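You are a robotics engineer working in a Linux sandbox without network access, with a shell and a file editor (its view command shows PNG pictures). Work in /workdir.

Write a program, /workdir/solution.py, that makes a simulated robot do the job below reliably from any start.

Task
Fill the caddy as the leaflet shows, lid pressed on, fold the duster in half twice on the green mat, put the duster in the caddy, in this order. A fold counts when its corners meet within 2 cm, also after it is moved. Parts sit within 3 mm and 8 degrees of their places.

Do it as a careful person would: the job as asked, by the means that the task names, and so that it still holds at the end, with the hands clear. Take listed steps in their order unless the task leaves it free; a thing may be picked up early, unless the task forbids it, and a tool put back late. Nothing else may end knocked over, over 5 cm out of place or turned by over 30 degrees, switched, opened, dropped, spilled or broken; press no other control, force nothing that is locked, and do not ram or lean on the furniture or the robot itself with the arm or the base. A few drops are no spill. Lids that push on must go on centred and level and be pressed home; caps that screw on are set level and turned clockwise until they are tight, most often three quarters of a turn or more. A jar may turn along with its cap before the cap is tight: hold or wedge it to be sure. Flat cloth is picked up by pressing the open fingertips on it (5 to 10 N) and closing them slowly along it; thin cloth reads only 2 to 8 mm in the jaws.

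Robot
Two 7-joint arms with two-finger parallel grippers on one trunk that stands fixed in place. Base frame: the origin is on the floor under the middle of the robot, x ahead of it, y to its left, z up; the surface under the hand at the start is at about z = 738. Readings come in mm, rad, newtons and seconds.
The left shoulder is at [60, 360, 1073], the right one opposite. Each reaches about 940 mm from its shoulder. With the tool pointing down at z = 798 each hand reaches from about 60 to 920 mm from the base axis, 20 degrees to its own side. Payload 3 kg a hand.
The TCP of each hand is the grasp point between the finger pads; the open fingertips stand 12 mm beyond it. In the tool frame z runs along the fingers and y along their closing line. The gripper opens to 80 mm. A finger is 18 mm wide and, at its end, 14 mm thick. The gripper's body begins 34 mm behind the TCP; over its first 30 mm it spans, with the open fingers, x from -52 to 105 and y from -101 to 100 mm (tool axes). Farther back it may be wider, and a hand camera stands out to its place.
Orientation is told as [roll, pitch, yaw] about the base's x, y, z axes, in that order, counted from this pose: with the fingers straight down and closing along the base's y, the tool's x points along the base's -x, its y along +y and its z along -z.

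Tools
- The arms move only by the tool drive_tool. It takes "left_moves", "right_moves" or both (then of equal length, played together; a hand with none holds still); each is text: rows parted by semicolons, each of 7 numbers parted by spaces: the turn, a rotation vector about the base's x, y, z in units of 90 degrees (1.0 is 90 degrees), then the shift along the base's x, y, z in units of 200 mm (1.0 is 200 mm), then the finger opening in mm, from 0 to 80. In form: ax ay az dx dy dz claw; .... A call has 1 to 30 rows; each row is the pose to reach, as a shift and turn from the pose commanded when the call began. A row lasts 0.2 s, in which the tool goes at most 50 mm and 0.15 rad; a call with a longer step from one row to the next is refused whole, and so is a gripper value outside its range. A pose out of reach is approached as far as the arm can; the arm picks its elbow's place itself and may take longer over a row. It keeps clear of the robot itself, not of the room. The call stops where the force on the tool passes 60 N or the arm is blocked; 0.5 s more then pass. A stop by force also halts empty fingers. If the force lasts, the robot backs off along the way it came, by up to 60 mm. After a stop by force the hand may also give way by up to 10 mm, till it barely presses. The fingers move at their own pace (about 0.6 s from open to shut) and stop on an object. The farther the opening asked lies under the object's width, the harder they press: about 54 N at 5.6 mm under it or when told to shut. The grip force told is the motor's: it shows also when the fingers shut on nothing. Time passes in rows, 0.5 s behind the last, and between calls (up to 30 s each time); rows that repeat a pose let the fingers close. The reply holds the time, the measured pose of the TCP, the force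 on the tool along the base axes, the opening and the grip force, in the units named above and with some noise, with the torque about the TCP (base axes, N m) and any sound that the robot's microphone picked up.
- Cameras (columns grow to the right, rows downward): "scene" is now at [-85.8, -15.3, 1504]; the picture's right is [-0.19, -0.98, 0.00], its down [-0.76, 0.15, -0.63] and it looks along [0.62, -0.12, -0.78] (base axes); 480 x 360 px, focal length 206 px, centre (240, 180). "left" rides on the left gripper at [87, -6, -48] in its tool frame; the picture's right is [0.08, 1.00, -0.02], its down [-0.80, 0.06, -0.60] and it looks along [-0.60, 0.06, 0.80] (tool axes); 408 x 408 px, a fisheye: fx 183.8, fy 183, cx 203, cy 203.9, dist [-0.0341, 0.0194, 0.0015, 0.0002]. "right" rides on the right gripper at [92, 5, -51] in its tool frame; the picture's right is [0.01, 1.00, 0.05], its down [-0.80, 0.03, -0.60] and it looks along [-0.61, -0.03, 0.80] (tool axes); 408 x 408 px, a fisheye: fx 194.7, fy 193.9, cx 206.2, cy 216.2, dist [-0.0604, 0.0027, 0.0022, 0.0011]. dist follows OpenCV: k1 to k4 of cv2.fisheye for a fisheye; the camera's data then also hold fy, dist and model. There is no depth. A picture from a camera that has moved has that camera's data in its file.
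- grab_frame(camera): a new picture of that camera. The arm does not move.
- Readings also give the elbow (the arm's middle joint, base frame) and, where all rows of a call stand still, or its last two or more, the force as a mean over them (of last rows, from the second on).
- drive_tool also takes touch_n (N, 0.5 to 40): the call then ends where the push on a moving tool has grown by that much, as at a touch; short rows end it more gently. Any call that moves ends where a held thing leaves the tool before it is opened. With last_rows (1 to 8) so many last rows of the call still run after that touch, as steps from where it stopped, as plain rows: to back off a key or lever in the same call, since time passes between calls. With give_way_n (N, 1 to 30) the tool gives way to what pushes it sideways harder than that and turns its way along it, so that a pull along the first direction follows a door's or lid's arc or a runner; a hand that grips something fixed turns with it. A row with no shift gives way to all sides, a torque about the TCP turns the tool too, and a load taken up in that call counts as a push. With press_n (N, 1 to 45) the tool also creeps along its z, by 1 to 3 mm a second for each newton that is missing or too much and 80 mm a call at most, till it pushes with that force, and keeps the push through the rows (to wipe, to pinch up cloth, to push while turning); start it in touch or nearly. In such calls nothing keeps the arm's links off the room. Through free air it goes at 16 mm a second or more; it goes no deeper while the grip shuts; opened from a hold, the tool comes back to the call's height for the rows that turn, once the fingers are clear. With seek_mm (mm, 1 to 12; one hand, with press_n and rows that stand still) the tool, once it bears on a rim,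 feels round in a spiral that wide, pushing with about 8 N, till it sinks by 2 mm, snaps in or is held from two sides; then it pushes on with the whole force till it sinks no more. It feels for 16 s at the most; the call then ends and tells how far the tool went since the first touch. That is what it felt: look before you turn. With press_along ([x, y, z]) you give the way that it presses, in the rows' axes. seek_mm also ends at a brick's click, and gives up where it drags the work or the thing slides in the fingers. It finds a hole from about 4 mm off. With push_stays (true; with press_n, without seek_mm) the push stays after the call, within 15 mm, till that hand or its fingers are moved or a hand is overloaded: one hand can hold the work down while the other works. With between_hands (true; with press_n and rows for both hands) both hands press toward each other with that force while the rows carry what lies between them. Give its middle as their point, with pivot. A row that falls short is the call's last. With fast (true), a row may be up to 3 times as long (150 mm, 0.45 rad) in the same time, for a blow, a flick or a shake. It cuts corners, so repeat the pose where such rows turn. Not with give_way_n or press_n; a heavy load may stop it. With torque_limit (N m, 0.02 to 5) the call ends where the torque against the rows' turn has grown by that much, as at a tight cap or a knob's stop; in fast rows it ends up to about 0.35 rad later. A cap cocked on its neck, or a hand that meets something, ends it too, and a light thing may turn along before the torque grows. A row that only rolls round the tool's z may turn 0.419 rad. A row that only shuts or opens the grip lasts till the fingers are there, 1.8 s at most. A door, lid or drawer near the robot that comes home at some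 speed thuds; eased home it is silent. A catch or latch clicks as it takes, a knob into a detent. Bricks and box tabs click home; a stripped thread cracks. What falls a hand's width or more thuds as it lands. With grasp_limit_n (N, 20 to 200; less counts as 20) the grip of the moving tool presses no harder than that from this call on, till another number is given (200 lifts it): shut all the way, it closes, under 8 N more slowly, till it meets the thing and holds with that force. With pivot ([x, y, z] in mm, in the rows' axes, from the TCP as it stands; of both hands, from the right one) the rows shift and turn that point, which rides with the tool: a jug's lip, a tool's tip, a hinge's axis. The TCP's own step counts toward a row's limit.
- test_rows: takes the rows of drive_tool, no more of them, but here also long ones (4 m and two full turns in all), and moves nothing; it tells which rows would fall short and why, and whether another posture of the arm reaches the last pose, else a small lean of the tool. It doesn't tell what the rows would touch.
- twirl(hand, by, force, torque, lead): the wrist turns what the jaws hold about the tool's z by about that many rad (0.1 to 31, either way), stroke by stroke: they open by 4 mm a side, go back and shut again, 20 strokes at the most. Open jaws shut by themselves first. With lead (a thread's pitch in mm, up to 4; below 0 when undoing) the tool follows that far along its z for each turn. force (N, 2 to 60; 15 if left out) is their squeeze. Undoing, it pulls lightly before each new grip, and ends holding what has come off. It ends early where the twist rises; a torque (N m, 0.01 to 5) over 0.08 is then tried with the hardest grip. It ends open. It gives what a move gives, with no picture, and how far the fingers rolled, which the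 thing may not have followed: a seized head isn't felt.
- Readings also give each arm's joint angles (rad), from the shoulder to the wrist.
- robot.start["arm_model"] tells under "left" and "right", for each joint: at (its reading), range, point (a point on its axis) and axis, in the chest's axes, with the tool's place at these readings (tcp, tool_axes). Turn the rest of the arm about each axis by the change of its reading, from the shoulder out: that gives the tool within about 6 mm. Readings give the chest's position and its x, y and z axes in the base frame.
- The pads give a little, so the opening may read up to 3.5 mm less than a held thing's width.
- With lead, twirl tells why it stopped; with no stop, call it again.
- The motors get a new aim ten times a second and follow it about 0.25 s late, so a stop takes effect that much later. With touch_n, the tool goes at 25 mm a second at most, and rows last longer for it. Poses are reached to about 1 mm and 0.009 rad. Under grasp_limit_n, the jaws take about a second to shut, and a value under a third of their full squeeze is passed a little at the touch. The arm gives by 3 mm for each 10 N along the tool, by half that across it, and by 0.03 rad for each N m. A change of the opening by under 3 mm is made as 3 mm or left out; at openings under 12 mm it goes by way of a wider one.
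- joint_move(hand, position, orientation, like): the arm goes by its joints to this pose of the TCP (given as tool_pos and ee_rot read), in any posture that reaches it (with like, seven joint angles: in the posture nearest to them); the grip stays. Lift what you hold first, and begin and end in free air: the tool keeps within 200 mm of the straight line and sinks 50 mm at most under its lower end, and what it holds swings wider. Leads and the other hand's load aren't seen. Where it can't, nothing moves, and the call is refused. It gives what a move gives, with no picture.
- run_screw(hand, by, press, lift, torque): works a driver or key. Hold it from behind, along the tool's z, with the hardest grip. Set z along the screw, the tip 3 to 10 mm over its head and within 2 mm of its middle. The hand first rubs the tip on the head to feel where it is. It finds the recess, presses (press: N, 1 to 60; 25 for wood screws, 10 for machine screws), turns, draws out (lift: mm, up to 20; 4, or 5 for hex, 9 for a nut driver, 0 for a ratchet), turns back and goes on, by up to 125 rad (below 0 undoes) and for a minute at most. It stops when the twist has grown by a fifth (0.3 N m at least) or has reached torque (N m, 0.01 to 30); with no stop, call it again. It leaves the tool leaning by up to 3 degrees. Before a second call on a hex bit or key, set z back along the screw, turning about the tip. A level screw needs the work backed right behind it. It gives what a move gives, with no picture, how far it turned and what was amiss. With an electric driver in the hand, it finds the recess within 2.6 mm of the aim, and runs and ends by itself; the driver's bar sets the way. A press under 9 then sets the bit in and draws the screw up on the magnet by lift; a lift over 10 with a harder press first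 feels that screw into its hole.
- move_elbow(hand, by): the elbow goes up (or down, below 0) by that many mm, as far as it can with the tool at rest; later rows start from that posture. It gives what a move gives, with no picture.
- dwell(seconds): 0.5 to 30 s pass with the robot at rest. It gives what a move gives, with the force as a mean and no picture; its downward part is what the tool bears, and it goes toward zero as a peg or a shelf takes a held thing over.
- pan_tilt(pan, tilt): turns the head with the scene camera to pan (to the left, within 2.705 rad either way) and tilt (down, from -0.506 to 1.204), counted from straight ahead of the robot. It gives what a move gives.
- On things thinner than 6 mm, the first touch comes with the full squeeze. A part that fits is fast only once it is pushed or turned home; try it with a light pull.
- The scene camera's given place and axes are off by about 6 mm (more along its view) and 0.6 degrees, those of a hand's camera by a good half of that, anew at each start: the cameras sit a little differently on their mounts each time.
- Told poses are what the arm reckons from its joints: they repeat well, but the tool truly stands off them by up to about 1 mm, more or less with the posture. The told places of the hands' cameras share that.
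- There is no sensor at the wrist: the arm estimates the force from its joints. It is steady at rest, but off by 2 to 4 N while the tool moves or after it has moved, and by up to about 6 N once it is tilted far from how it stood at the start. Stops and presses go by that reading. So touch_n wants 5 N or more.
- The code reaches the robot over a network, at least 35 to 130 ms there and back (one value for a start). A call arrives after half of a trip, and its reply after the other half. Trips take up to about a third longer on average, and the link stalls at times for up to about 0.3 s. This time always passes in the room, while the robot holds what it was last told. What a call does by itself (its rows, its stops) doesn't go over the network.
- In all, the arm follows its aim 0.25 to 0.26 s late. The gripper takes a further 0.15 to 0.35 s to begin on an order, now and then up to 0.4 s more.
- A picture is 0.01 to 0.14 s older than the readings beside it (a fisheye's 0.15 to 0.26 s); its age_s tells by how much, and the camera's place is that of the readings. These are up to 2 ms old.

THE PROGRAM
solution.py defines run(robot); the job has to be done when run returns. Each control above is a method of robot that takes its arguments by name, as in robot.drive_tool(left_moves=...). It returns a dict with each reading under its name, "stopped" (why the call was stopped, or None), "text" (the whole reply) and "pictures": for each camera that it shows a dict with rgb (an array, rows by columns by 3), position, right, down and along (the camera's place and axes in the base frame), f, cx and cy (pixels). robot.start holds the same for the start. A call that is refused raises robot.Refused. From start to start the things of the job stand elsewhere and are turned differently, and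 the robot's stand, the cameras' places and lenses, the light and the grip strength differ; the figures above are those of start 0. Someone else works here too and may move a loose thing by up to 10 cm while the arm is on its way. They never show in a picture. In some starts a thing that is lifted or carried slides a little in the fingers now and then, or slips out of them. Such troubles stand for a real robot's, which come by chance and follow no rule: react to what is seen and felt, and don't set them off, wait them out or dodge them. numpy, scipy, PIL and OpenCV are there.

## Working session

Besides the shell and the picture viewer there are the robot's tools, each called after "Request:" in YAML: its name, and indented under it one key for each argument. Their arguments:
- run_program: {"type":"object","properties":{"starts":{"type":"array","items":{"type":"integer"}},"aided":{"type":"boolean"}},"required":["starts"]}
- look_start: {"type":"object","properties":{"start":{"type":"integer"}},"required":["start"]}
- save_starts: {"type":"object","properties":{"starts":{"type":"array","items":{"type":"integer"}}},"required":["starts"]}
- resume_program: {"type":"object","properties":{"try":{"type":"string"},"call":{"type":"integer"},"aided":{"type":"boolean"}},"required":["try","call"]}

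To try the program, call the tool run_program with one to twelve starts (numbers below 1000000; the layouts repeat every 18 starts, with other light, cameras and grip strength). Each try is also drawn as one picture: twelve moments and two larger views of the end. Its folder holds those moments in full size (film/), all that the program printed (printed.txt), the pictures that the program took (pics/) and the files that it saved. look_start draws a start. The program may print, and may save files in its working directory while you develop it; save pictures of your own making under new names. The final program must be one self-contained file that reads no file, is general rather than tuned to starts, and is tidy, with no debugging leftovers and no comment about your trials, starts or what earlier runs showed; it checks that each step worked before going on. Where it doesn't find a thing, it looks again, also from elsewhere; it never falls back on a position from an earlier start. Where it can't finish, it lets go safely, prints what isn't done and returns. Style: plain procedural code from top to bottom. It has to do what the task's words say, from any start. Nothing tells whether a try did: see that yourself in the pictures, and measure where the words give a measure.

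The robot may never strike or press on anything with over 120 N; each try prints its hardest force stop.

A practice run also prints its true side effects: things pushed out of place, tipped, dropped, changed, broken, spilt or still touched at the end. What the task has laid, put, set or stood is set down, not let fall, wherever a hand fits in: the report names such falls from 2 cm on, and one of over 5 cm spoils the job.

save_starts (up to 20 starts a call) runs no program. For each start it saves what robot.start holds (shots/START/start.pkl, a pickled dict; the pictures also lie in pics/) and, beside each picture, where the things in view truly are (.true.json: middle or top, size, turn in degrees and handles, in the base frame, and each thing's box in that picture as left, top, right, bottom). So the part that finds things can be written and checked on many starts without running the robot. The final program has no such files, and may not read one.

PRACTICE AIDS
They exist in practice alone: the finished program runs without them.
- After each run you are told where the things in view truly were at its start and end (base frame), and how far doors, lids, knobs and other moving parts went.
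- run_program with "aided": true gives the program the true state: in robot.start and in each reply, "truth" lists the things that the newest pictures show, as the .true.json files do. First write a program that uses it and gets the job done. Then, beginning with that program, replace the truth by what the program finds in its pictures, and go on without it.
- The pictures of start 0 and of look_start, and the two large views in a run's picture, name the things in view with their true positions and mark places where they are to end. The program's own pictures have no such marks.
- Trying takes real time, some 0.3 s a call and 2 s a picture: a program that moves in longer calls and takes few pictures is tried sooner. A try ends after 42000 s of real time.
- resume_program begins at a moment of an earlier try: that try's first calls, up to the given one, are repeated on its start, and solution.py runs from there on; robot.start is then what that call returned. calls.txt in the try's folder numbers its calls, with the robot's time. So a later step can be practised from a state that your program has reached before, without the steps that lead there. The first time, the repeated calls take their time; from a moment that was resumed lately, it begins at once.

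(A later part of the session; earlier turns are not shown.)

```bash
cd /workdir && cat src/f_cloth.py src/f_fold.py src/g_main.py
```

```text
# ---------------------------------------------------------------- seeing the duster

def choose_bench():
    """Choose the stretch of the mat's front edge behind which the duster is folded."""
    middle = job.mat.mean(0)
    front = min((job.mat + np.roll(job.mat, 1, axis=0)) / 2, key=lambda side: unit(side - middle)[0])
    job.ahead = bearing(middle - front)
    left = heading(job.ahead + 90)

    def merit(spot):
        reach = max(apart(spot + 290 * heading(job.ahead) + 135 * SIDE[hand] * left, SHOULDER[hand]) for hand in HANDS)
        return 2 * min(np.abs((caddy_outline() - spot) @ left).min(), 260) - reach

    job.edge = max((front + offset * left for offset in range(-240, 241, 10)), key=merit)


def bench(ahead, left=0.0, height=0.0):
    """A point told from the middle of the chosen stretch of the mat's front edge."""
    return above(job.edge + ahead * heading(job.ahead) + left * heading(job.ahead + 90), height)


def trace_duster(picture, near):
    """The duster's shape on a grid round a place, or None if it is not in the picture."""
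    grid = level_grid(near, 280, 1)
    tint, seen = sample(picture, grid, "tint"), in_view(picture, grid)
    usable = seen & (depth_inside(caddy_outline(), grid) < -25) & (depth_inside(job.mat, grid) > -10)
    rough = largest_patch(ndimage.binary_opening(is_yellow(tint) & usable, iterations=3))
    if rough.sum() < 90 ** 2:
        return None
    yellowness = tint[..., 0] - tint[..., 1]
    mask = (yellowness > 0.5 * np.median(yellowness[rough])) & ndimage.binary_dilation(rough, iterations=8)
    mask = ndimage.binary_fill_holes(largest_patch(ndimage.binary_opening(mask)))
    cells = cv2.findContours(mask.astype(np.uint8), cv2.RETR_EXTERNAL, cv2.CHAIN_APPROX_NONE)[0][0][:, 0, ::-1]
    outline = grid[tuple(cells.T)]
    centre, _, yaw = cv2.minAreaRect(outline[:, :2].astype(np.float32))
    yaw = job.ahead + wrap(4 * (yaw - job.ahead)) / 4
    return SimpleNamespace(grid=grid, mask=mask, cells=cells, outline=outline, area=int(mask.sum()), centre=above(centre, 0),
                           yaw=yaw, depth=np.ptp(outline @ heading(yaw)), width=np.ptp(outline @ heading(yaw + 90)),
                           whole=not (mask & ~ndimage.binary_erosion(seen, iterations=4)).any())


def see_duster(near, height=330):
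    """Look down on the duster; if it is not near this place, search the mat for it."""
    for _ in range(3):
        hand, axes = take_turn(near), facing(job.ahead, 10)
        travel(hand, above(near, height) - axes @ CAMERA, axes, hold=1, grip=80)
        duster = trace_duster(take_picture(hand), above(near, 2))
        if duster and duster.whole and apart(duster.centre, near) < 90:
            return duster
        if duster:
            near, height = duster.centre, 380
        else:
            survey()
            near, height = job.things["duster"].mean(0) if len(job.things["duster"]) else bench(170), 380
    raise Setback("the duster was not found")


def duster_tips(duster):
    """Where the outline juts out: the place, the way inward and how much of a disc round it is cloth."""
    disc = np.linalg.norm(level_grid(np.zeros(3), 40, 1), axis=-1) < 40
    cover = correlate(duster.mask, disc / disc.sum())[tuple(duster.cells.T)]
    cover = ndimage.gaussian_filter1d(cover, 1, mode="wrap")
    cloth, tips = duster.grid[duster.mask], []
    for index in np.flatnonzero((cover == ndimage.minimum_filter1d(cover, 55, mode="wrap")) & (cover < 0.44)):
        place = duster.outline[index]
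        inward = unit(cloth[np.linalg.norm(cloth - place, axis=1) < 45].mean(0) - place)
        tips.append(SimpleNamespace(place=place, inward=inward, cover=cover[index]))
    return tips


def outer_corners(duster):
    """The outline's four corners as they lie on the bench: far left, near left, near right, far right."""
    return np.array([duster.outline[(duster.outline @ heading(duster.yaw + angle)).argmax()] for angle in (45, 135, 225, 315)])


def corner_faults(duster):
    """How far the outline stays from each corner of the rectangle round it, in the same order."""
    corners = rectangle(duster.centre, duster.yaw, duster.depth, duster.width)
    return np.array([np.linalg.norm(duster.outline - corner, axis=1).min() for corner in corners])


def lies_flat(duster):
    sides = sorted([duster.depth, duster.width])
    return sides[0] > max(255, 0.94 * sides[1]) and duster.area > 0.88 * np.prod(sides) and corner_faults(duster).max() < 20


# ---------------------------------------------------------------- handling cloth

def slide_duster(duster, turn, *goals):
    """Press the open fingers on the duster, turn it on the mat and slide its middle to each goal."""
    cloth = duster.grid[ndimage.distance_transform_edt(duster.mask) > 25]
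    start = cloth[np.linalg.norm(cloth - duster.grid[duster.mask].mean(0), axis=1).argmin()]
    hand = take_turn(start)
    yaw = bearing(start - SHOULDER[hand]) - 45 * SIDE[hand] - turn / 2
    travel(hand, above(start, 45), facing(yaw), grip=60)
    touch_down(hand, 37)
    offset = turned(UP, turn) @ (position(hand) - duster.centre)
    move(*({hand: (goal + offset, facing(yaw + turn))} for goal in goals), step=20, press_n=4)
    shift([hand], 70 * UP)


def holds_cloth(hand):
    return 0.7 < opening(hand) < 15


def carry(*stops, **options):
    """Move hands that hold the duster."""
    arrive(*stops, **options)
    if not all(holds_cloth(hand) for hand in stops[0]):
        raise Setback("the duster slipped out of a hand")


def hover(poses, height, grip):
    """Bring the hands from the sides to this height over {hand: (place, axes)}."""
    outward = heading(job.ahead + 90)
    stops = [{hand: (above(place + aside * SIDE[hand] * outward, height + rise), axes) for hand, (place, axes) in poses.items()}
             for aside, rise in ((70, 130), (0, 45), (0, 0))]
    arrive(*stops[:2], step=45, grip=grip)
    arrive(stops[2], step=25)


def pinch(poses, grip):
    """Press the open fingertips on the cloth at {hand: (place, axes)} and shut them."""
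    hover(poses, 18, grip)
    work_fingers(poses, [grip] * 4 + [0] * 2, press_n=10, grasp_limit_n=45)
    trace('pinched', *[opening(h) for h in poses], pics=list(poses))
    if not all(holds_cloth(hand) for hand in poses):
        raise Setback("the fingers did not get hold of the duster")


def let_cloth_go(hands, grip):
    """Open the fingers while they bear lightly on the cloth, which smooths out the pinch, and lift them."""
    work_fingers(hands, [0] * 3 + [grip] * 2, press_n=5)
    shift(hands, 70 * UP)


def hold_across(ahead, height, span, splay=0.0, lean=0.0):
    """Poses of both hands on a line along the mat's front edge, cameras outward.

    The cameras are turned ahead by splay, and the hands lean ahead by lean."""
    return {hand: (bench(ahead, SIDE[hand] * span / 2, height),
                   turned(heading(job.ahead + 90), lean) @ facing(job.ahead - SIDE[hand] * (90 + splay), -7 * (span < 150)))
            for hand in HANDS}


# ---------------------------------------------------------------- spreading the duster

def best_tips(duster):
    """The two tips most likely to be neighbouring corners; seen from the cloth, the first is the left one."""
    pairs, tips = [], duster_tips(duster)
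    for left in tips:
        for right in tips:
            span = apart(left.place, right.place)
            if 45 < span < 330:
                outward = bearing(left.place - right.place) - 90
                bulge = ((duster.outline - left.place) @ heading(outward)).max()
                blunt = max(left.cover, 0.25) + max(right.cover, 0.25)
                pairs.append((0.05 * span - 400 * blunt - bulge - 0.25 * abs(wrap(outward - job.fresh_side)), left, right))
    if not pairs:
        raise Setback("the duster shows no corners")
    return max(pairs, key=lambda pair: pair[0])[1:]


def tip_pose(tip):
    return tip.place + 22 * tip.inward, facing(bearing(tip.inward))


def shake_out(left, right):
    """Lift the duster by two tips, draw them apart, and pull it back onto the mat over the front edge."""
    pinch({"right": tip_pose(right)}, PINCH)
    if apart(left.place, right.place) < 260:
        line = bearing(left.place - right.place)
        carry({"right": (above(left.place - max(210, apart(left.place, position("right"))) * heading(line), 70), facing(line))}, step=20)
        travel("left", above(left.place - 15 * heading(line), 130), facing(line + 180), hold=1)
        duster = trace_duster(take_picture("left"), above(left.place, 8))
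        if duster is None:
            raise Setback("the duster's second corner is not in view")
        left = min(duster_tips(duster), key=lambda tip, place=left.place: apart(tip.place, place) + 300 * tip.cover)
    pinch({"left": tip_pose(left)}, PINCH)
    span = apart(position("left"), position("right"))
    carry({hand: (above(position(hand), 200), tool_axes(hand)) for hand in HANDS}, hold_across(120, 330, span))
    move(hold_across(120, 330, max(span, 225)), step=10, touch_n=5)
    span = apart(position("left"), position("right"))
    trace('stretched', span, (force('right') - force('left'))[1] / 2, pics=HANDS)
    splay = np.interp(span, [150, 230], [0, 40])
    carry(*(hold_across(ahead, height, span, splay) for ahead, height in ((-35, 330), (-35, 190), (40, 50), (295, 19))))
    let_cloth_go(HANDS, PINCH)


def stroke_corner(duster, index):
    """Hold the duster down with one hand, and stroke it out to a corner with the other."""
    hand, other = HANDS if index < 2 else HANDS[::-1]
    corner = outer_corners(duster)[index]
    outward = heading(duster.yaw + 45 + 90 * index)
    axes = facing(bearing(-outward))
    hover({hand: (corner - 85 * outward, axes), other: (corner - 310 * outward, facing(bearing(outward)))}, 18, 0)
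    work_fingers([other], [0] * 4, press_n=15, push_stays=True)
    rows = rows_through([{hand: (above(corner + 30 * outward, 18), axes)}], 12)[hand]
    drive({hand: [(position(hand), axes, 0)] * 4 + rows}, press_n=4)
    shift([hand], 50 * UP)
    shift(HANDS, 70 * UP)


def smooth_out(duster):
    """Open corners that are tucked under on the table's edge, and stroke flat those that stand up."""
    faults = corner_faults(duster)
    worst = (faults + np.roll(faults, -1)).argmax()
    slide_duster(duster, wrap(job.ahead + 90 - 90 * worst - duster.yaw), bench(180), bench(45), bench(180))
    duster = see_duster(bench(180))
    trace('untucked', corner_faults(duster), pics=[])
    for index in (1, 2, 0, 3):
        if corner_faults(duster)[index] > 12:
            stroke_corner(duster, index)
            duster = see_duster(bench(180))
            trace('stroked', index, corner_faults(duster), pics=[])
    return duster


def spread_duster():
    """Lay the duster out flat on the bench; give its shape."""
    duster = see_duster(bench(170))
    if lies_flat(duster):
        return duster
    left, right = best_tips(duster)
    turn = wrap(job.ahead + 90 - bearing(left.place - right.place))
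    if abs(turn) > 50 or apart(duster.centre, bench(170)) > 160:
        slide_duster(duster, turn, bench(170))
        duster, job.fresh_side = see_duster(bench(170)), job.ahead
        left, right = best_tips(duster)
    trace('seen', duster.area, left.cover, right.cover, apart(left.place, right.place), pics=[])
    shake_out(left, right)
    duster, job.fresh_side = see_duster(bench(170)), job.ahead + 180
    trace('shaken', duster.area, corner_faults(duster), pics=[])
    for _ in range(2):
        if duster.area > 0.68 * DUSTER ** 2:
            duster = smooth_out(duster)
            if lies_flat(duster):
                return duster
    raise Setback("the duster does not lie flat")


def skew_of(duster):
    """By how much the diagonal from far left to near right is longer than the other."""
    corners = outer_corners(duster)
    return apart(corners[0], corners[2]) - apart(corners[1], corners[3])


def pull_square(duster):
    """Draw the shorter diagonal out with both hands until the two are alike; give the shape."""
    for _ in range(4):
        skew = skew_of(duster)
        trace('skew', skew, corner_faults(duster), pics=[])
        if abs(skew) < 6:
            break
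        ends = outer_corners(duster)[[1, 3] if skew > 0 else [0, 2]]
        ways = {hand: unit(end - ends.mean(0)) for hand, end in zip(HANDS, ends)}
        hover({hand: (end - 55 * ways[hand], facing(bearing(-ways[hand]))) for hand, end in zip(HANDS, ends)}, 18, 30)
        pulls = [0] * 4 + list(np.linspace(0, 5 + 0.3 * abs(skew), 6))
        drive({hand: [(position(hand) + pull * ways[hand], tool_axes(hand), 30) for pull in pulls] for hand in HANDS}, press_n=6)
        trace('pulled', force('left') @ ways['left'], force('right') @ ways['right'])
        shift(HANDS, 70 * UP)
        duster = see_duster(duster.centre, 280)
    return duster


# ---------------------------------------------------------------- folding the duster

def lined_up(duster, crease):
    """Turn the duster so that a crease of this bearing runs along the mat's front edge; give its shape."""
    turn = wrap(2 * (job.ahead + 90 - crease)) / 2
    if abs(turn) < 15 and apart(duster.centre, bench(170)) < 60:
        return duster
    slide_duster(duster, turn, bench(175))
    return see_duster(bench(175), 280)


def fold_across(duster, inset, lead, low=20, lean=16, grip=PINCH):
    """Pinch up the duster's middle line, let its halves hang, and pull it back onto the mat doubled."""
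    corners = outer_corners(duster)
    along, across = corners[[0, 3]].mean(0) - corners[[1, 2]].mean(0), corners[:2].mean(0) - corners[2:].mean(0)
    line, poses = unit(across + np.cross(UP, along)), {}
    crossing = duster.outline[np.abs((duster.outline - corners.mean(0)) @ np.cross(line, UP) + lead) < 1]
    for hand in HANDS:
        outward = SIDE[hand] * line
        poses[hand] = (crossing[(crossing @ outward).argmax()] - inset * outward, facing(bearing(-outward), -7))
    pinch(poses, grip)
    drop, span = np.linalg.norm(along) / 2, apart(position("left"), position("right"))
    carry({hand: (above(position(hand), 100), tool_axes(hand)) for hand in HANDS}, hold_across(100, drop + 35, span), step=25, hold=2)
    trace('hang', span, pics=HANDS)
    carry(hold_across(-70, drop + 35, span), hold_across(-70, 50, span), hold_across(-10, low + 5, span, lean=lean), step=20)
    trace('edge', pics=HANDS)
    carry(hold_across(20, low, span, lean=lean), hold_across(drop + 40, low, span, lean=lean), step=20)
    trace('laid', pics=HANDS)
    work_fingers(HANDS, [25, 25])
    shift(HANDS, 70 * UP)
    trace('released', pics=HANDS)


# ---------------------------------------------------------------- the job

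def empty_hands():
    """Put down on the mat whatever is still held, and lift the open hands clear."""
    for hand in HANDS:
        if holds(hand):
            try:
                go(hand, above(position(hand), max(position(hand)[2] - job.table + 30, 100)), step=15)
                spot = open_spot(BETWEEN_HANDS, 130)
                choices = [(above(spot, 110), turned(UP, turn) @ job.load[hand].axes, 0) for turn in range(0, 360, 20)]
                travel_to_best(hand, ranked_poses(hand, choices, 80))
                set_down(hand, spot)
            except Setback:
                touch_down(hand, position(hand)[2] - job.table - TIP - 2)
        let_go(hand)
        go(hand, above(position(hand), max(position(hand)[2] - job.table, 200)))


def persist(step, attempts):
    """Try a step until it has worked."""
    for attempt in range(attempts):
        try:
            return step()
        except (Setback, job.robot.Refused) as setback:
            log('SETBACK', step.__name__, str(setback)[:90])
            empty_hands()
            if attempt == attempts - 1:
                raise
```

```bash
cd /workdir && cat dev/hooks.py dev/build.sh dev/x_cloth.py dev/sub.py dev/vis.py; ls runs | tail -20
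```

```text
# ---- development hooks
import pickle, time, sys, copy, traceback
DEV = SimpleNamespace(n=0, truth={}, tag='', t0=time.time(), log=open('log.txt', 'w'), keep=True, calls=0, last={}, limit=1e9)
def log(*a):
    txt = ' '.join(np.array2string(x, precision=1, suppress_small=True, separator=',', max_line_width=999).replace('\n', '').replace(' ', '') if isinstance(x, np.ndarray) else ('%.2f' % x if isinstance(x, (float, np.floating)) else str(x)) for x in a)
    DEV.log.write('[%d %.0f] %s\n' % (DEV.calls, job.readings['time_s'], txt)); DEV.log.flush()
def note_truth(r):
    tr = r.get('truth') or []
    if isinstance(tr, dict): tr = tr['things']
    for t in tr: DEV.truth[t['name'] + ('_top' if 'top' in t else '')] = t
def where(): return '<'.join([f.name for f in traceback.extract_stack()[::-1] if f.filename == traceback.extract_stack()[-1].filename and f.name not in ('where', 'call', 'drive', 'move', 'go', 'run', 'take_picture', 'snap')][:3])
class Spy:
    def __init__(s, robot):
        s.r = robot; s.start = robot.start; s.Refused = robot.Refused; note_truth(robot.start); DEV.calls = 0
    def __getattr__(s, name):
        def call(**k):
            if job.readings['time_s'] > DEV.limit: DEV.limit = 1e9; raise TimeoutError('time cap')
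            r = getattr(s.r, name)(**k); DEV.calls += 1; note_truth(r); DEV.last = r
            if r.get('stopped') and 'as much as was asked' not in r['stopped']: log('STOP', where(), r['stopped'][:110])
            if name == 'test_rows' and 'short' in r['text']: log('SHORT', where(), r['text'][:150])
            ex = {k: v for k, v in r.items() if 'sound' in k or 'heard' in k or 'microphone' in k}
            if ex: log('SOUND', where(), ex)
            return r
        return call
_take_picture = take_picture
def take_picture(camera):
    p = _take_picture(camera); DEV.n += 1
    if DEV.keep:
        d = {k: v for k, v in p.items() if k != 'tint'}; d['truth'] = DEV.last.get('truth'); d['table'] = getattr(job, 'table', None); d['tools'] = {h: (position(h), tool_axes(h), opening(h)) for h in HANDS}
        d['state'] = {k: v for k, v in job.__dict__.items() if k not in ('robot', 'readings', 'grid')}; d['call'] = DEV.calls
        pickle.dump(d, open('snap_%03d_%s_%s.pkl' % (DEV.n, camera, DEV.tag or where().replace('look_at<', '').split('<')[0]), 'wb'))
    return p
def snap(camera, tag):
    DEV.tag = tag; p = take_picture(camera); DEV.tag = ''; return p
def true(name, key='centre'): return np.array(DEV.truth[name][key], float)
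def dev_begin(robot):
    job.robot = Spy(robot); job.readings = dict(robot.start)
    if 'left_tool_pos' not in job.readings: job.readings.update(robot.dwell(seconds=0.5))
    job.grip = {h: min(opening(h), 80) if job.readings[h + '_gripper_force'] < 5 else 0 for h in HANDS}
    job.camera_error = {h: np.zeros(6) for h in HANDS}; job.mat_tint = {}; job.table = 740.; job.caddy = None; job.scale = 1.0; job.surveys = 0; job.load = {}; job.stowed = []
def dev_resume(robot, f):
    dev_begin(robot); st = pickle.load(open('/workdir/runs/' + f, 'rb'))['state']; st.pop('grip'); job.__dict__.update(st)
def tt(n): t = DEV.truth.get(n); return t and (t['centre'], t['tilt'], t['foot_top_z'])
import os
def variant():
    q = open('/workdir/dev/queue.txt').read().split('\n')
    n = max(int(d[:3]) for d in os.listdir('/workdir/runs') if d[:3].isdigit())
    try: n = int(os.path.basename(os.getcwd())[:3])
    except Exception: pass
    return q[1 + n - int(q[0])].split()
def corners(): return true('duster', 'own_corners') - job.table * UP
def gaps():
    c = corners(); return np.array([np.linalg.norm(c[i] - c[j]) for i, j in ((0, 1), (2, 3), (1, 2), (3, 0), (0, 2), (1, 3))]).round().astype(int)
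def trace(tag, *a, pics=['right']):
    for h in pics: snap(h, tag)
    if 'duster' not in DEV.truth: return log(tag, *a)
    c = corners(); d = c - job.edge * [1, 1, 0]; b = np.c_[d @ heading(job.ahead), d @ heading(job.ahead + 90), c[:, 2]].round().astype(int)
    log(tag, *a, '|', b, DEV.truth['duster']['lies_open'], gaps())
#!/bin/bash
# build.sh [experiment]  : dev build with hooks; no argument: final build
cd /workdir
if [ -z "$1" ]; then cat src/*.py > solution.py; else cat src/*.py dev/hooks.py "$@" > solution.py; fi
python -m py_compile solution.py && python -m pyflakes solution.py 2>/dev/null | head
import glob
def run(robot):
    s = os.getcwd().split('start')[-1]
    try:
        if robot.start['time_s'] > 5:
            dev_resume(robot, glob.glob(f'/workdir/runs/039_start{s}/snap*end.pkl')[0][14:])
        else:
            dev_begin(robot); DEV.keep = False
            persist(find_caddy, 3)
            for step in (seat_tin, close_tin, stand_brush): persist(step, 7)
        survey(); choose_bench(); log('bench', job.edge, job.ahead); job.fresh_side = 0; DEV.keep = True; snap('right', 'bench')
        DEV.limit = job.readings['time_s'] + 300
        d = persist(spread_duster, 4); trace('FLAT', d.area, d.depth, d.width, corner_faults(d), pics=[])
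    except Exception as e:
        log('CRASH', traceback.format_exc()[-400:])
    snap('right', 'end')
def sub(f, a, b):
    s = open('/workdir/' + f).read(); assert s.count(a) >= 1, (f, a); open('/workdir/' + f, 'w').write(s.replace(a, b))
import sys, pickle, glob, os, numpy as np, cv2
def project(pic, pts):
    A = np.array([pic['right'], pic['down'], pic['along']], float)
    q = (np.asarray(pts, float) - np.array(pic['position'], float)) @ A.T
    if pic.get('model') == 'fisheye':
        r = np.hypot(q[..., 0], q[..., 1]) + 1e-9
        th = np.arctan2(r, q[..., 2]); k = pic['dist']
        s = th * (1 + k[0] * th**2 + k[1] * th**4 + k[2] * th**6 + k[3] * th**8) / r
    else: s = 1 / np.maximum(q[..., 2], 1e-6)
    return np.stack([pic['cx'] + pic['f'] * q[..., 0] * s, pic['cy'] + pic.get('fy', pic['f']) * q[..., 1] * s], -1)
def things(pic):
    t = pic.get('truth') or []
    if isinstance(t, dict): t = t['things']
    return {x['name'] + ('_top' if 'top' in x else ''): x for x in t}
def ortho(pic, c, z, half=160, res=1.0):
    g = np.arange(-half, half, res)
    X, Y = np.meshgrid(c[0] - g, c[1] - g, indexing='ij')
    uv = project(pic, np.stack([X, Y, np.full_like(X, z)], -1)).astype(np.float32)
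    return cv2.remap(pic['rgb'][..., ::-1].copy(), uv[..., 0], uv[..., 1], cv2.INTER_CUBIC)
def tile(ims, cols, out):
    H = max(i.shape[0] for i in ims); W = max(i.shape[1] for i in ims)
    ims = [np.pad(i, ((0, H - i.shape[0]), (0, W - i.shape[1]), (0, 0))) for i in ims]
    while len(ims) % cols: ims.append(np.zeros_like(ims[0]))
    cv2.imwrite(out, np.vstack([np.hstack(ims[i:i + cols]) for i in range(0, len(ims), cols)]))
COL = [(0, 0, 255), (255, 0, 0), (255, 0, 255), (255, 255, 255)]
def label(f): return f.split('/')[-2].split('_')[-1][5:] + ':' + os.path.basename(f)[5:-4]
if __name__ == '__main__':
    mode, out, cols, half, res = sys.argv[1], sys.argv[2], int(sys.argv[3]), float(sys.argv[4]), float(sys.argv[5])
    ims = []
    for f in sys.argv[6:]:
        p = pickle.load(open(f, 'rb')); T = things(p)
        if 'duster' not in T: continue
        d = T['duster']; c = np.array(d['centre']); cs = np.array(d['own_corners'])
        if mode == 'top':
            z = T['green mat_top']['top'][2] if 'green mat_top' in T else cs[:, 2].min()
            im = ortho(p, c, z, half, res); o = np.array(p['position'])
            q = o + (cs - o) * ((z - o[2]) / (cs[:, 2] - o[2]))[:, None]
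            uv = np.stack([c[1] - q[:, 1] + half, c[0] - q[:, 0] + half], 1) / res
        else:
            m = project(p, c); M = np.array([[1 / res, 0, (half - m[0]) / res], [0, 1 / res, (half - m[1]) / res]])
            if p.get('model') == 'fisheye': M = -M + [[0, 0, 2 * half / res]] * 2
            im = cv2.warpAffine(p['rgb'][..., ::-1].copy(), M, (int(2 * half / res),) * 2, flags=cv2.INTER_CUBIC)
            uv = project(p, cs) @ M[:, :2].T + M[:, 2]
        for i, u in enumerate(uv): cv2.circle(im, tuple(int(x) for x in u), 7, COL[i], 1)
        cv2.putText(im, label(f), (3, 15), 0, 0.5, (0, 0, 255), 1); ims.append(im)
    tile(ims, cols, out)
039_start15
039_start17
039_start2
039_start4
039_start5
039_start7
039_start8
039_start9
040_start9
041_start9
042_start0
043_start0
044_start0
045_start0
046_start4
047_start4
048_start4
049_start4
050_start4
051_start4
```

```bash
cd /workdir && cat src/c_vision.py src/d_survey.py
```

```text
# ---------------------------------------------------------------- pictures

def take_picture(hand):
    """A picture from a hand camera, with its place, its axes and its tint against the mat's."""
    picture = dict(job.robot.grab_frame(camera=hand)["pictures"][hand])
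    picture["tool"] = tool_axes(hand)
    picture.update(corrected_camera(picture, job.camera_error[hand]))
    shade = np.log(cv2.GaussianBlur(picture["rgb"].astype(np.float32), (0, 0), 0.7) + 8)
    picture["tint"] = shade[..., [0, 2]] - shade[..., [1]]
    if hand not in job.mat_tint:
        grid = level_grid(above(position(hand), 0), 350, 8)
        tints = sample(picture, grid, "tint")[in_view(picture, grid) & (sample(picture, grid)[..., 1] > 35)]
        greenness = -tints[:, 0] - 0.3 * tints[:, 1]
        job.mat_tint[hand] = np.median(tints[greenness > np.percentile(greenness, 92) - 0.08], axis=0)
    picture["tint"] -= job.mat_tint[hand]
    return picture


def corrected_camera(picture, error):
    """The camera's place and axes after a shift and a turn (rad), both in tool axes."""
    axes = np.array([picture["right"], picture["down"], picture["along"]], float)
    return {"place": np.array(picture["position"], float) + picture["tool"] @ error[:3],
            "axes": Rotation.from_rotvec(picture["tool"] @ error[3:]).apply(axes)}


def project(picture, points):
    """Pixels (column, row) of points."""
    local = (points - picture["place"]) @ picture["axes"].T
    radius = np.hypot(local[..., 0], local[..., 1]) + 1e-9
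    angle = np.minimum(np.arctan2(radius, local[..., 2]), 1.5)
    scale = angle * np.polyval([*picture["dist"][::-1], 1.0], angle ** 2) / radius
    return local[..., :2] * scale[..., None] * [picture["f"], picture["fy"]] + [picture["cx"], picture["cy"]]


def in_view(picture, points):
    """Which points lie in the lens's circle and are not hidden by the hand."""
    size = np.array(picture["rgb"].shape[1::-1])
    local = (points - picture["place"]) @ picture["tool"]
    inside = np.linalg.norm(project(picture, points) - size / 2, axis=-1) < 0.475 * size.min()
    return inside & (-local[..., 0] < 1.12 * local[..., 2])


def level_grid(centre, half, cell):
    """A square of level points round centre; the first index runs along x, the second along y."""
    steps = np.arange(-round(half / cell), round(half / cell) + 1) * cell
    x, y = np.meshgrid(centre[0] + steps, centre[1] + steps, indexing="ij")
    return np.stack([x, y, np.full_like(x, centre[2])], -1)


def sample(picture, grid, layer="rgb"):
    """What the picture shows at a grid of points."""
    pixels = project(picture, grid).astype(np.float32)
    return cv2.remap(picture[layer].astype(np.float32), pixels[..., 0], pixels[..., 1], cv2.INTER_LINEAR)


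def is_mat(tint):
    return (tint[..., 0] < 0.09) & (np.abs(tint[..., 1]) < 0.16)


def is_yellow(tint):
    return (tint[..., 0] > 0.14) & (tint[..., 1] < -0.16)


def redness(tint):
    return tint[..., 0] + 0.8 * np.minimum(tint[..., 1], 0)


def largest_patch(mask):
    labels, count = ndimage.label(mask)
    return labels == 1 + np.bincount(labels.ravel())[1:].argmax() if count else mask


def peak(score):
    return np.unravel_index(score.argmax(), score.shape)


def correlate(image, kernel):
    return cv2.filter2D(image.astype(np.float32), -1, kernel.astype(np.float32))


def circle_scores(picture, grid, radii):
    """For each radius, how clear (0 to 1) a level circle is round each point of the grid."""
    cell = grid[1, 0, 0] - grid[0, 0, 0]
    view = cv2.GaussianBlur(np.log(sample(picture, grid) + 12), (0, 0), max(0.75 / cell, 0.6))
    slope = np.gradient(view, axis=0) + 1j * np.gradient(view, axis=1)
    edges = in_view(picture, grid) * (slope ** 2).sum(-1) / ((np.abs(slope) ** 2).sum(-1) + 0.002 * cell)
    offsets = level_grid(np.zeros(3), max(radii) + 4 * cell, cell) @ [1, 1j, 0]
    scores = []
    for radius in radii:
        ring = np.exp(-((np.abs(offsets) - radius) / max(cell, 0.7)) ** 2)
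        ring = ring / ring.sum() * np.exp(2j * np.angle(offsets))
        scores.append(correlate(edges.real, ring.real) + correlate(edges.imag, ring.imag))
    return np.array(scores)


def find_circle(picture, near, radius, within):
    """The centre of a level circle of about this radius at the height of near, or None."""
    grid = level_grid(near, within + 1.2 * radius + 4, 0.5)
    scores = circle_scores(picture, grid, np.arange(0.82 * radius, 1.2 * radius, 0.5))
    scores *= np.linalg.norm(grid - near, axis=-1) <= within
    if scores.max() < 0.55:
        return None
    size, i, j = peak(scores)
    window = np.s_[i - 2:i + 3, j - 2:j + 3]
    weight = np.maximum(scores[size][window] - 0.85 * scores.max(), 0)[..., None]
    return (grid[window] * weight).sum((0, 1)) / weight.sum()


# ---------------------------------------------------------------- the work place

def survey():
    """Look over the whole mat with both hand cameras, from other places each time, and map it."""
    job.surveys += 1
    pictures = []
    move({hand: (above(position(hand), max(position(hand)[2] - job.table, 200)), tool_axes(hand)) for hand in HANDS})
    for x, y, spread, pitch in ((690, -160, 230, -8), (560, 60, 230, 0), (470, -70, 350, 15)):
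        middle = above((x, y), 380) + 30 * heading(110 * job.surveys)
        move({hand: (middle + [0, spread * SIDE[hand], 0], facing(0, pitch)) for hand in HANDS}, step=45, hold=1, grip=80)
        pictures += [take_picture(hand) for hand in HANDS]
    park(*HANDS)
    map_work_place(pictures)
    return pictures


def park(*hands):
    move({hand: (above((480, 420 * SIDE[hand]), 330), facing(0)) for hand in hands}, step=45)


def open_spot(near, room):
    """A spot of bare mat near a place, with this much room round it if there is."""
    space = np.minimum(ndimage.distance_transform_edt(job.free) * CELL, room)
    return above(job.grid[peak(space - 0.15 * np.linalg.norm(job.grid - above(near, 0), axis=-1))], 0)


def feel_table():
    """Find the height of the mat by touch."""
    pictures = survey()
    travel("right", above(open_spot(BETWEEN_HANDS, 130), TIP + 35), facing(0), grip=0)
    if not touch_down("right", 75):
        raise Setback("the mat was not felt")
    job.table = position("right")[2] - TIP
    shift(["right"], 110 * UP, grip=80)
    map_work_place(pictures)


def map_work_place(pictures):
    """Find the mat, its free part, the caddy, the duster, the loose parts and what else is in the way."""
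    grid = job.grid = level_grid(above((650, -50), 0), 750, CELL)
    views = [(in_view(picture, grid), sample(picture, grid, "tint")) for picture in pictures]
    looks = np.maximum(sum(seen for seen, _ in views), 1)
    free = sum(seen & is_mat(tint) for seen, tint in views) > 0
    free = job.free = largest_patch(ndimage.binary_opening(free, iterations=2))
    if free.sum() * CELL ** 2 < 350 ** 2:
        raise Setback("the green mat is not in view")
    corners = cv2.boxPoints(cv2.minAreaRect(grid[free][:, :2].astype(np.float32)))
    job.mat = np.array([above(corner, 0) for corner in corners])
    taken = ~free & (depth_inside(job.mat, grid) > 12) & np.any([seen for seen, _ in views], axis=0)

    if job.caddy is None:
        warmth = np.min([np.where(seen, tint[..., 0], 1) for seen, tint in views], axis=0)
        job.caddy = rough_caddy(grid, free, taken * np.minimum(warmth, 0.4))
    near_mat = ndimage.distance_transform_edt(~free) * CELL < 25
    in_caddy = depth_inside(caddy_outline(), grid) > -15
    likely = taken & (near_mat | in_caddy)
    job.guesses = {}
    for name in ("tin", "lid"):
        level = grid + height_of(name) * UP
        rings = sum(circle_scores(picture, level, [job.scale * RADIUS[name]])[0] for picture in pictures)
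        yellow = sum(in_view(picture, level) & is_yellow(sample(picture, level, "tint")) for picture in pictures)
        yellow = np.minimum(ndimage.uniform_filter(yellow / looks, 7), 0.6)
        job.guesses[name] = best_places(grid, likely * yellow * rings / (looks + 0.5))
    level = grid + HEIGHT["brush"] / 2 * UP
    red = sum(in_view(picture, level) * redness(sample(picture, level, "tint")) for picture in pictures) / looks
    job.guesses["brush"] = best_places(grid, likely * (ndimage.gaussian_filter(red, 1.2) - 0.5 * ndimage.gaussian_filter(red, 8)))

    yellow = sum(seen & is_yellow(tint) for seen, tint in views) / looks > 0.6
    duster = largest_patch(ndimage.binary_opening(ndimage.binary_closing(taken & yellow), iterations=2))
    job.things = {"duster": grid[::2, ::2][duster[::2, ::2]] + HEIGHT["duster"] * UP}
    taken &= ~in_caddy & ~ndimage.binary_dilation(duster, iterations=3)
    bulky = ndimage.binary_opening(taken, iterations=18)
    bulky = ndimage.binary_dilation(bulky, iterations=18, mask=ndimage.binary_opening(taken, iterations=2))
    inward = ndimage.distance_transform_edt(bulky) * CELL
    job.things["others"] = (grid + np.minimum(40 + 3 * inward, TALL)[..., None] * UP)[::3, ::3][bulky[::3, ::3]]
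    small = ndimage.binary_opening(taken & ~bulky)
    job.things["parts"] = grid[::2, ::2][small[::2, ::2]] + HEIGHT["tin"] * UP
    sideways = max(job.mat[1] - job.mat[0], job.mat[2] - job.mat[1], key=lambda edge: abs(unit(edge)[1]))
    sideways = sideways * np.sign(sideways @ (job.caddy.centre - job.mat.mean(0)))
    beyond = (grid - job.mat.mean(0) - sideways / 2) @ unit(sideways)
    fence = grid[::4, ::4][((abs(beyond - 62) < 6) & (depth_inside(job.mat, grid) > -70))[::4, ::4]]
    job.things["beside the mat"] = np.concatenate([fence + height * UP for height in range(20, 221, 40)])


def depth_inside(outline, points):
    """How far points lie inside a convex outline; below zero outside."""
    depths = []
    for corner, following in zip(outline, np.roll(outline, -1, axis=0)):
        normal = unit(np.cross(UP, following - corner))
        depths.append((points - corner) @ normal * np.sign((outline.mean(0) - corner) @ normal))
    return np.min(depths, axis=0)


def rectangle(centre, yaw, length, width):
    return np.array([centre + a * length / 2 * heading(yaw) + b * width / 2 * heading(yaw + 90)
                     for a, b in ((1, 1), (-1, 1), (-1, -1), (1, -1))])


def best_places(grid, score, count=3):
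    """The highest peaks of a score, best first."""
    places = []
    for _ in range(count):
        places.append(grid[peak(score)])
        score = np.where(np.linalg.norm(grid - places[-1], axis=-1) < 60, -1, score)
    return places


def rough_caddy(grid, free, warmth):
    """Middle and yaw of the caddy, as the best wood-coloured rectangle of its size with mat round it."""
    offsets = level_grid(np.zeros(3), 230, CELL)
    best = (-np.inf,)
    for yaw in range(-90, 90, 4):
        depth = depth_inside(rectangle(np.zeros(3), yaw, *CADDY_SIZE), offsets)
        inside, rim = np.clip(depth + 15, 0, 25), np.clip(20 - abs(depth + 20), 0, None)
        score = correlate(free, rim / rim.sum()) + correlate(8 * warmth - 4 * free, inside / inside.sum())
        if score.max() > best[0]:
            best = (score.max(), grid[peak(score)], yaw)
    return SimpleNamespace(centre=best[1], yaw=best[2])


def caddy_outline():
    return rectangle(job.caddy.centre, job.caddy.yaw, *(job.scale * np.array(CADDY_SIZE)))


def caddy_place(name, height=0.0):
    ahead, left = job.scale * np.array(IN_CADDY[name])
    return above(job.caddy.centre + ahead * heading(job.caddy.yaw) + left * heading(job.caddy.yaw + 90), height)


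def height_of(name):
    return job.scale * HEIGHT[name]


def forget(place, radius):
    """Take a part off the map of what is in the way."""
    for name in ("parts", "duster"):
        points = job.things[name]
        job.things[name] = points[np.linalg.norm(points[:, :2] - place[:2], axis=1) > radius]


# ---------------------------------------------------------------- keeping clear

def ground(points):
    """Height of the caddy's surface at these places; zero on the mat."""
    tray = depth_inside(rectangle(caddy_place("tray"), job.caddy.yaw, *[job.scale * CADDY_SIZE[1]] * 2), points)
    return np.select([tray > 9, tray > -3, depth_inside(caddy_outline(), points) > 0],
                     [height_of("tray"), height_of("wall"), height_of("block")], 0.0)


def obstacles():
    """Points on the tops of all things that a hand could meet."""
    grid = level_grid(above(job.caddy.centre, 0), 200, 8).reshape(-1, 3)
    return np.concatenate([(grid + ground(grid)[:, None] * UP)[ground(grid) > 0], *job.things.values(), *job.stowed])


def stow(seat, radius, top):
    """Note that a part stands in the caddy."""
    job.stowed += [level_grid(caddy_place(seat, height), radius, radius / 2).reshape(-1, 3)
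                   for height in np.arange(top, 25, -20)]


def hand_boxes(grip, load=None):
    """Fingertips, fingers, body, camera, wrist and load as (low, high) corners in tool axes."""
    return np.array([[[-9, -grip / 2 - 14, -12], [9, grip / 2 + 14, TIP]],
                     [[-13, -grip / 2 - 40, -34], [13, grip / 2 + 40, -12]],
                     [[-45, -101, -120], [40, 101, -34]],
                     [[40, -28, -80], [108, 28, -33]],
                     [[-60, -60, -280], [60, 60, -120]]] + ([load.box] if load else []))


def clearance(point, axes, boxes, points):
    """Least distance of points from the boxes of a hand at a pose; below zero inside."""
    local = (points - point) @ axes
    local = local[(np.abs(local[:, :2]) < 150).all(1)]
    gaps = np.abs(local[:, None] - boxes.mean(1)) - (boxes[:, 1] - boxes[:, 0]) / 2
    return gaps.max(-1).min(initial=100)


def ranked_poses(hand, choices, grip, load=None):
    """The (point, axes) of choices (point, axes, drawback) that the hand can take, best first."""
    points, boxes, ranked = obstacles(), hand_boxes(grip, load), []
    yaw_now = tilt_and_yaw(hand, position(hand), tool_axes(hand))[1]
    for point, axes, drawback in choices:
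        spare = reach_left(hand, point, axes)
        room = clearance(point, axes, boxes, points) if spare > 5 else -np.inf
        if room > -6:
            turn = abs(tilt_and_yaw(hand, point, axes)[1] - yaw_now)
            ranked.append((3 * min(room, 20) + min(spare, 50) - 0.1 * turn - drawback, point, axes))
    return [entry[1:] for entry in sorted(ranked, key=lambda entry: -entry[0])]


def route(hand, point, axes):
    """Stops that lead up, across and down to a pose; a load is carried as low as can be."""
    load = job.load.get(hand)
    points, boxes = obstacles(), hand_boxes(opening(hand), load)
    ends = [(position(hand), tool_axes(hand)), (point, axes)]
    for rise in (0, 15, 30, 50, 75, 110, 160, 220, 280):
        height = rise + (load.height + 10 if load else 100)
        stops = [{hand: (above(end, max(height, end[2] - job.table)), end_axes)} for end, end_axes in ends]
        across = rows_through(stops)[hand][len(rows_through(stops[:1])[hand]) - 1:]
        if min(clearance(*row[:2], boxes, points) for row in across) > 10:
            break
    return stops + [{hand: (point, axes)}]


def travel(hand, point, axes, **options):
    arrive(*route(hand, point, axes), step=25 if hand in job.load else 40, **options)


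def travel_to_best(hand, poses, back=0.0, **options):
    """Go to the first of the poses that the arm can get to, or that far above it; give the pose."""
    for _ in range(10):
        if not poses:
            break
        point, axes = poses[0]
        if in_reach(*route(hand, point + back * UP, axes), {hand: (point, axes)}):
            travel(hand, point + back * UP, axes, **options)
            return point, axes
        poses = sorted(poses[1:], key=lambda pose: np.sum(pose[1] * axes) > 2.85)  # unlike poses first
    raise Setback(f"a place is out of the {hand} hand's reach")
```

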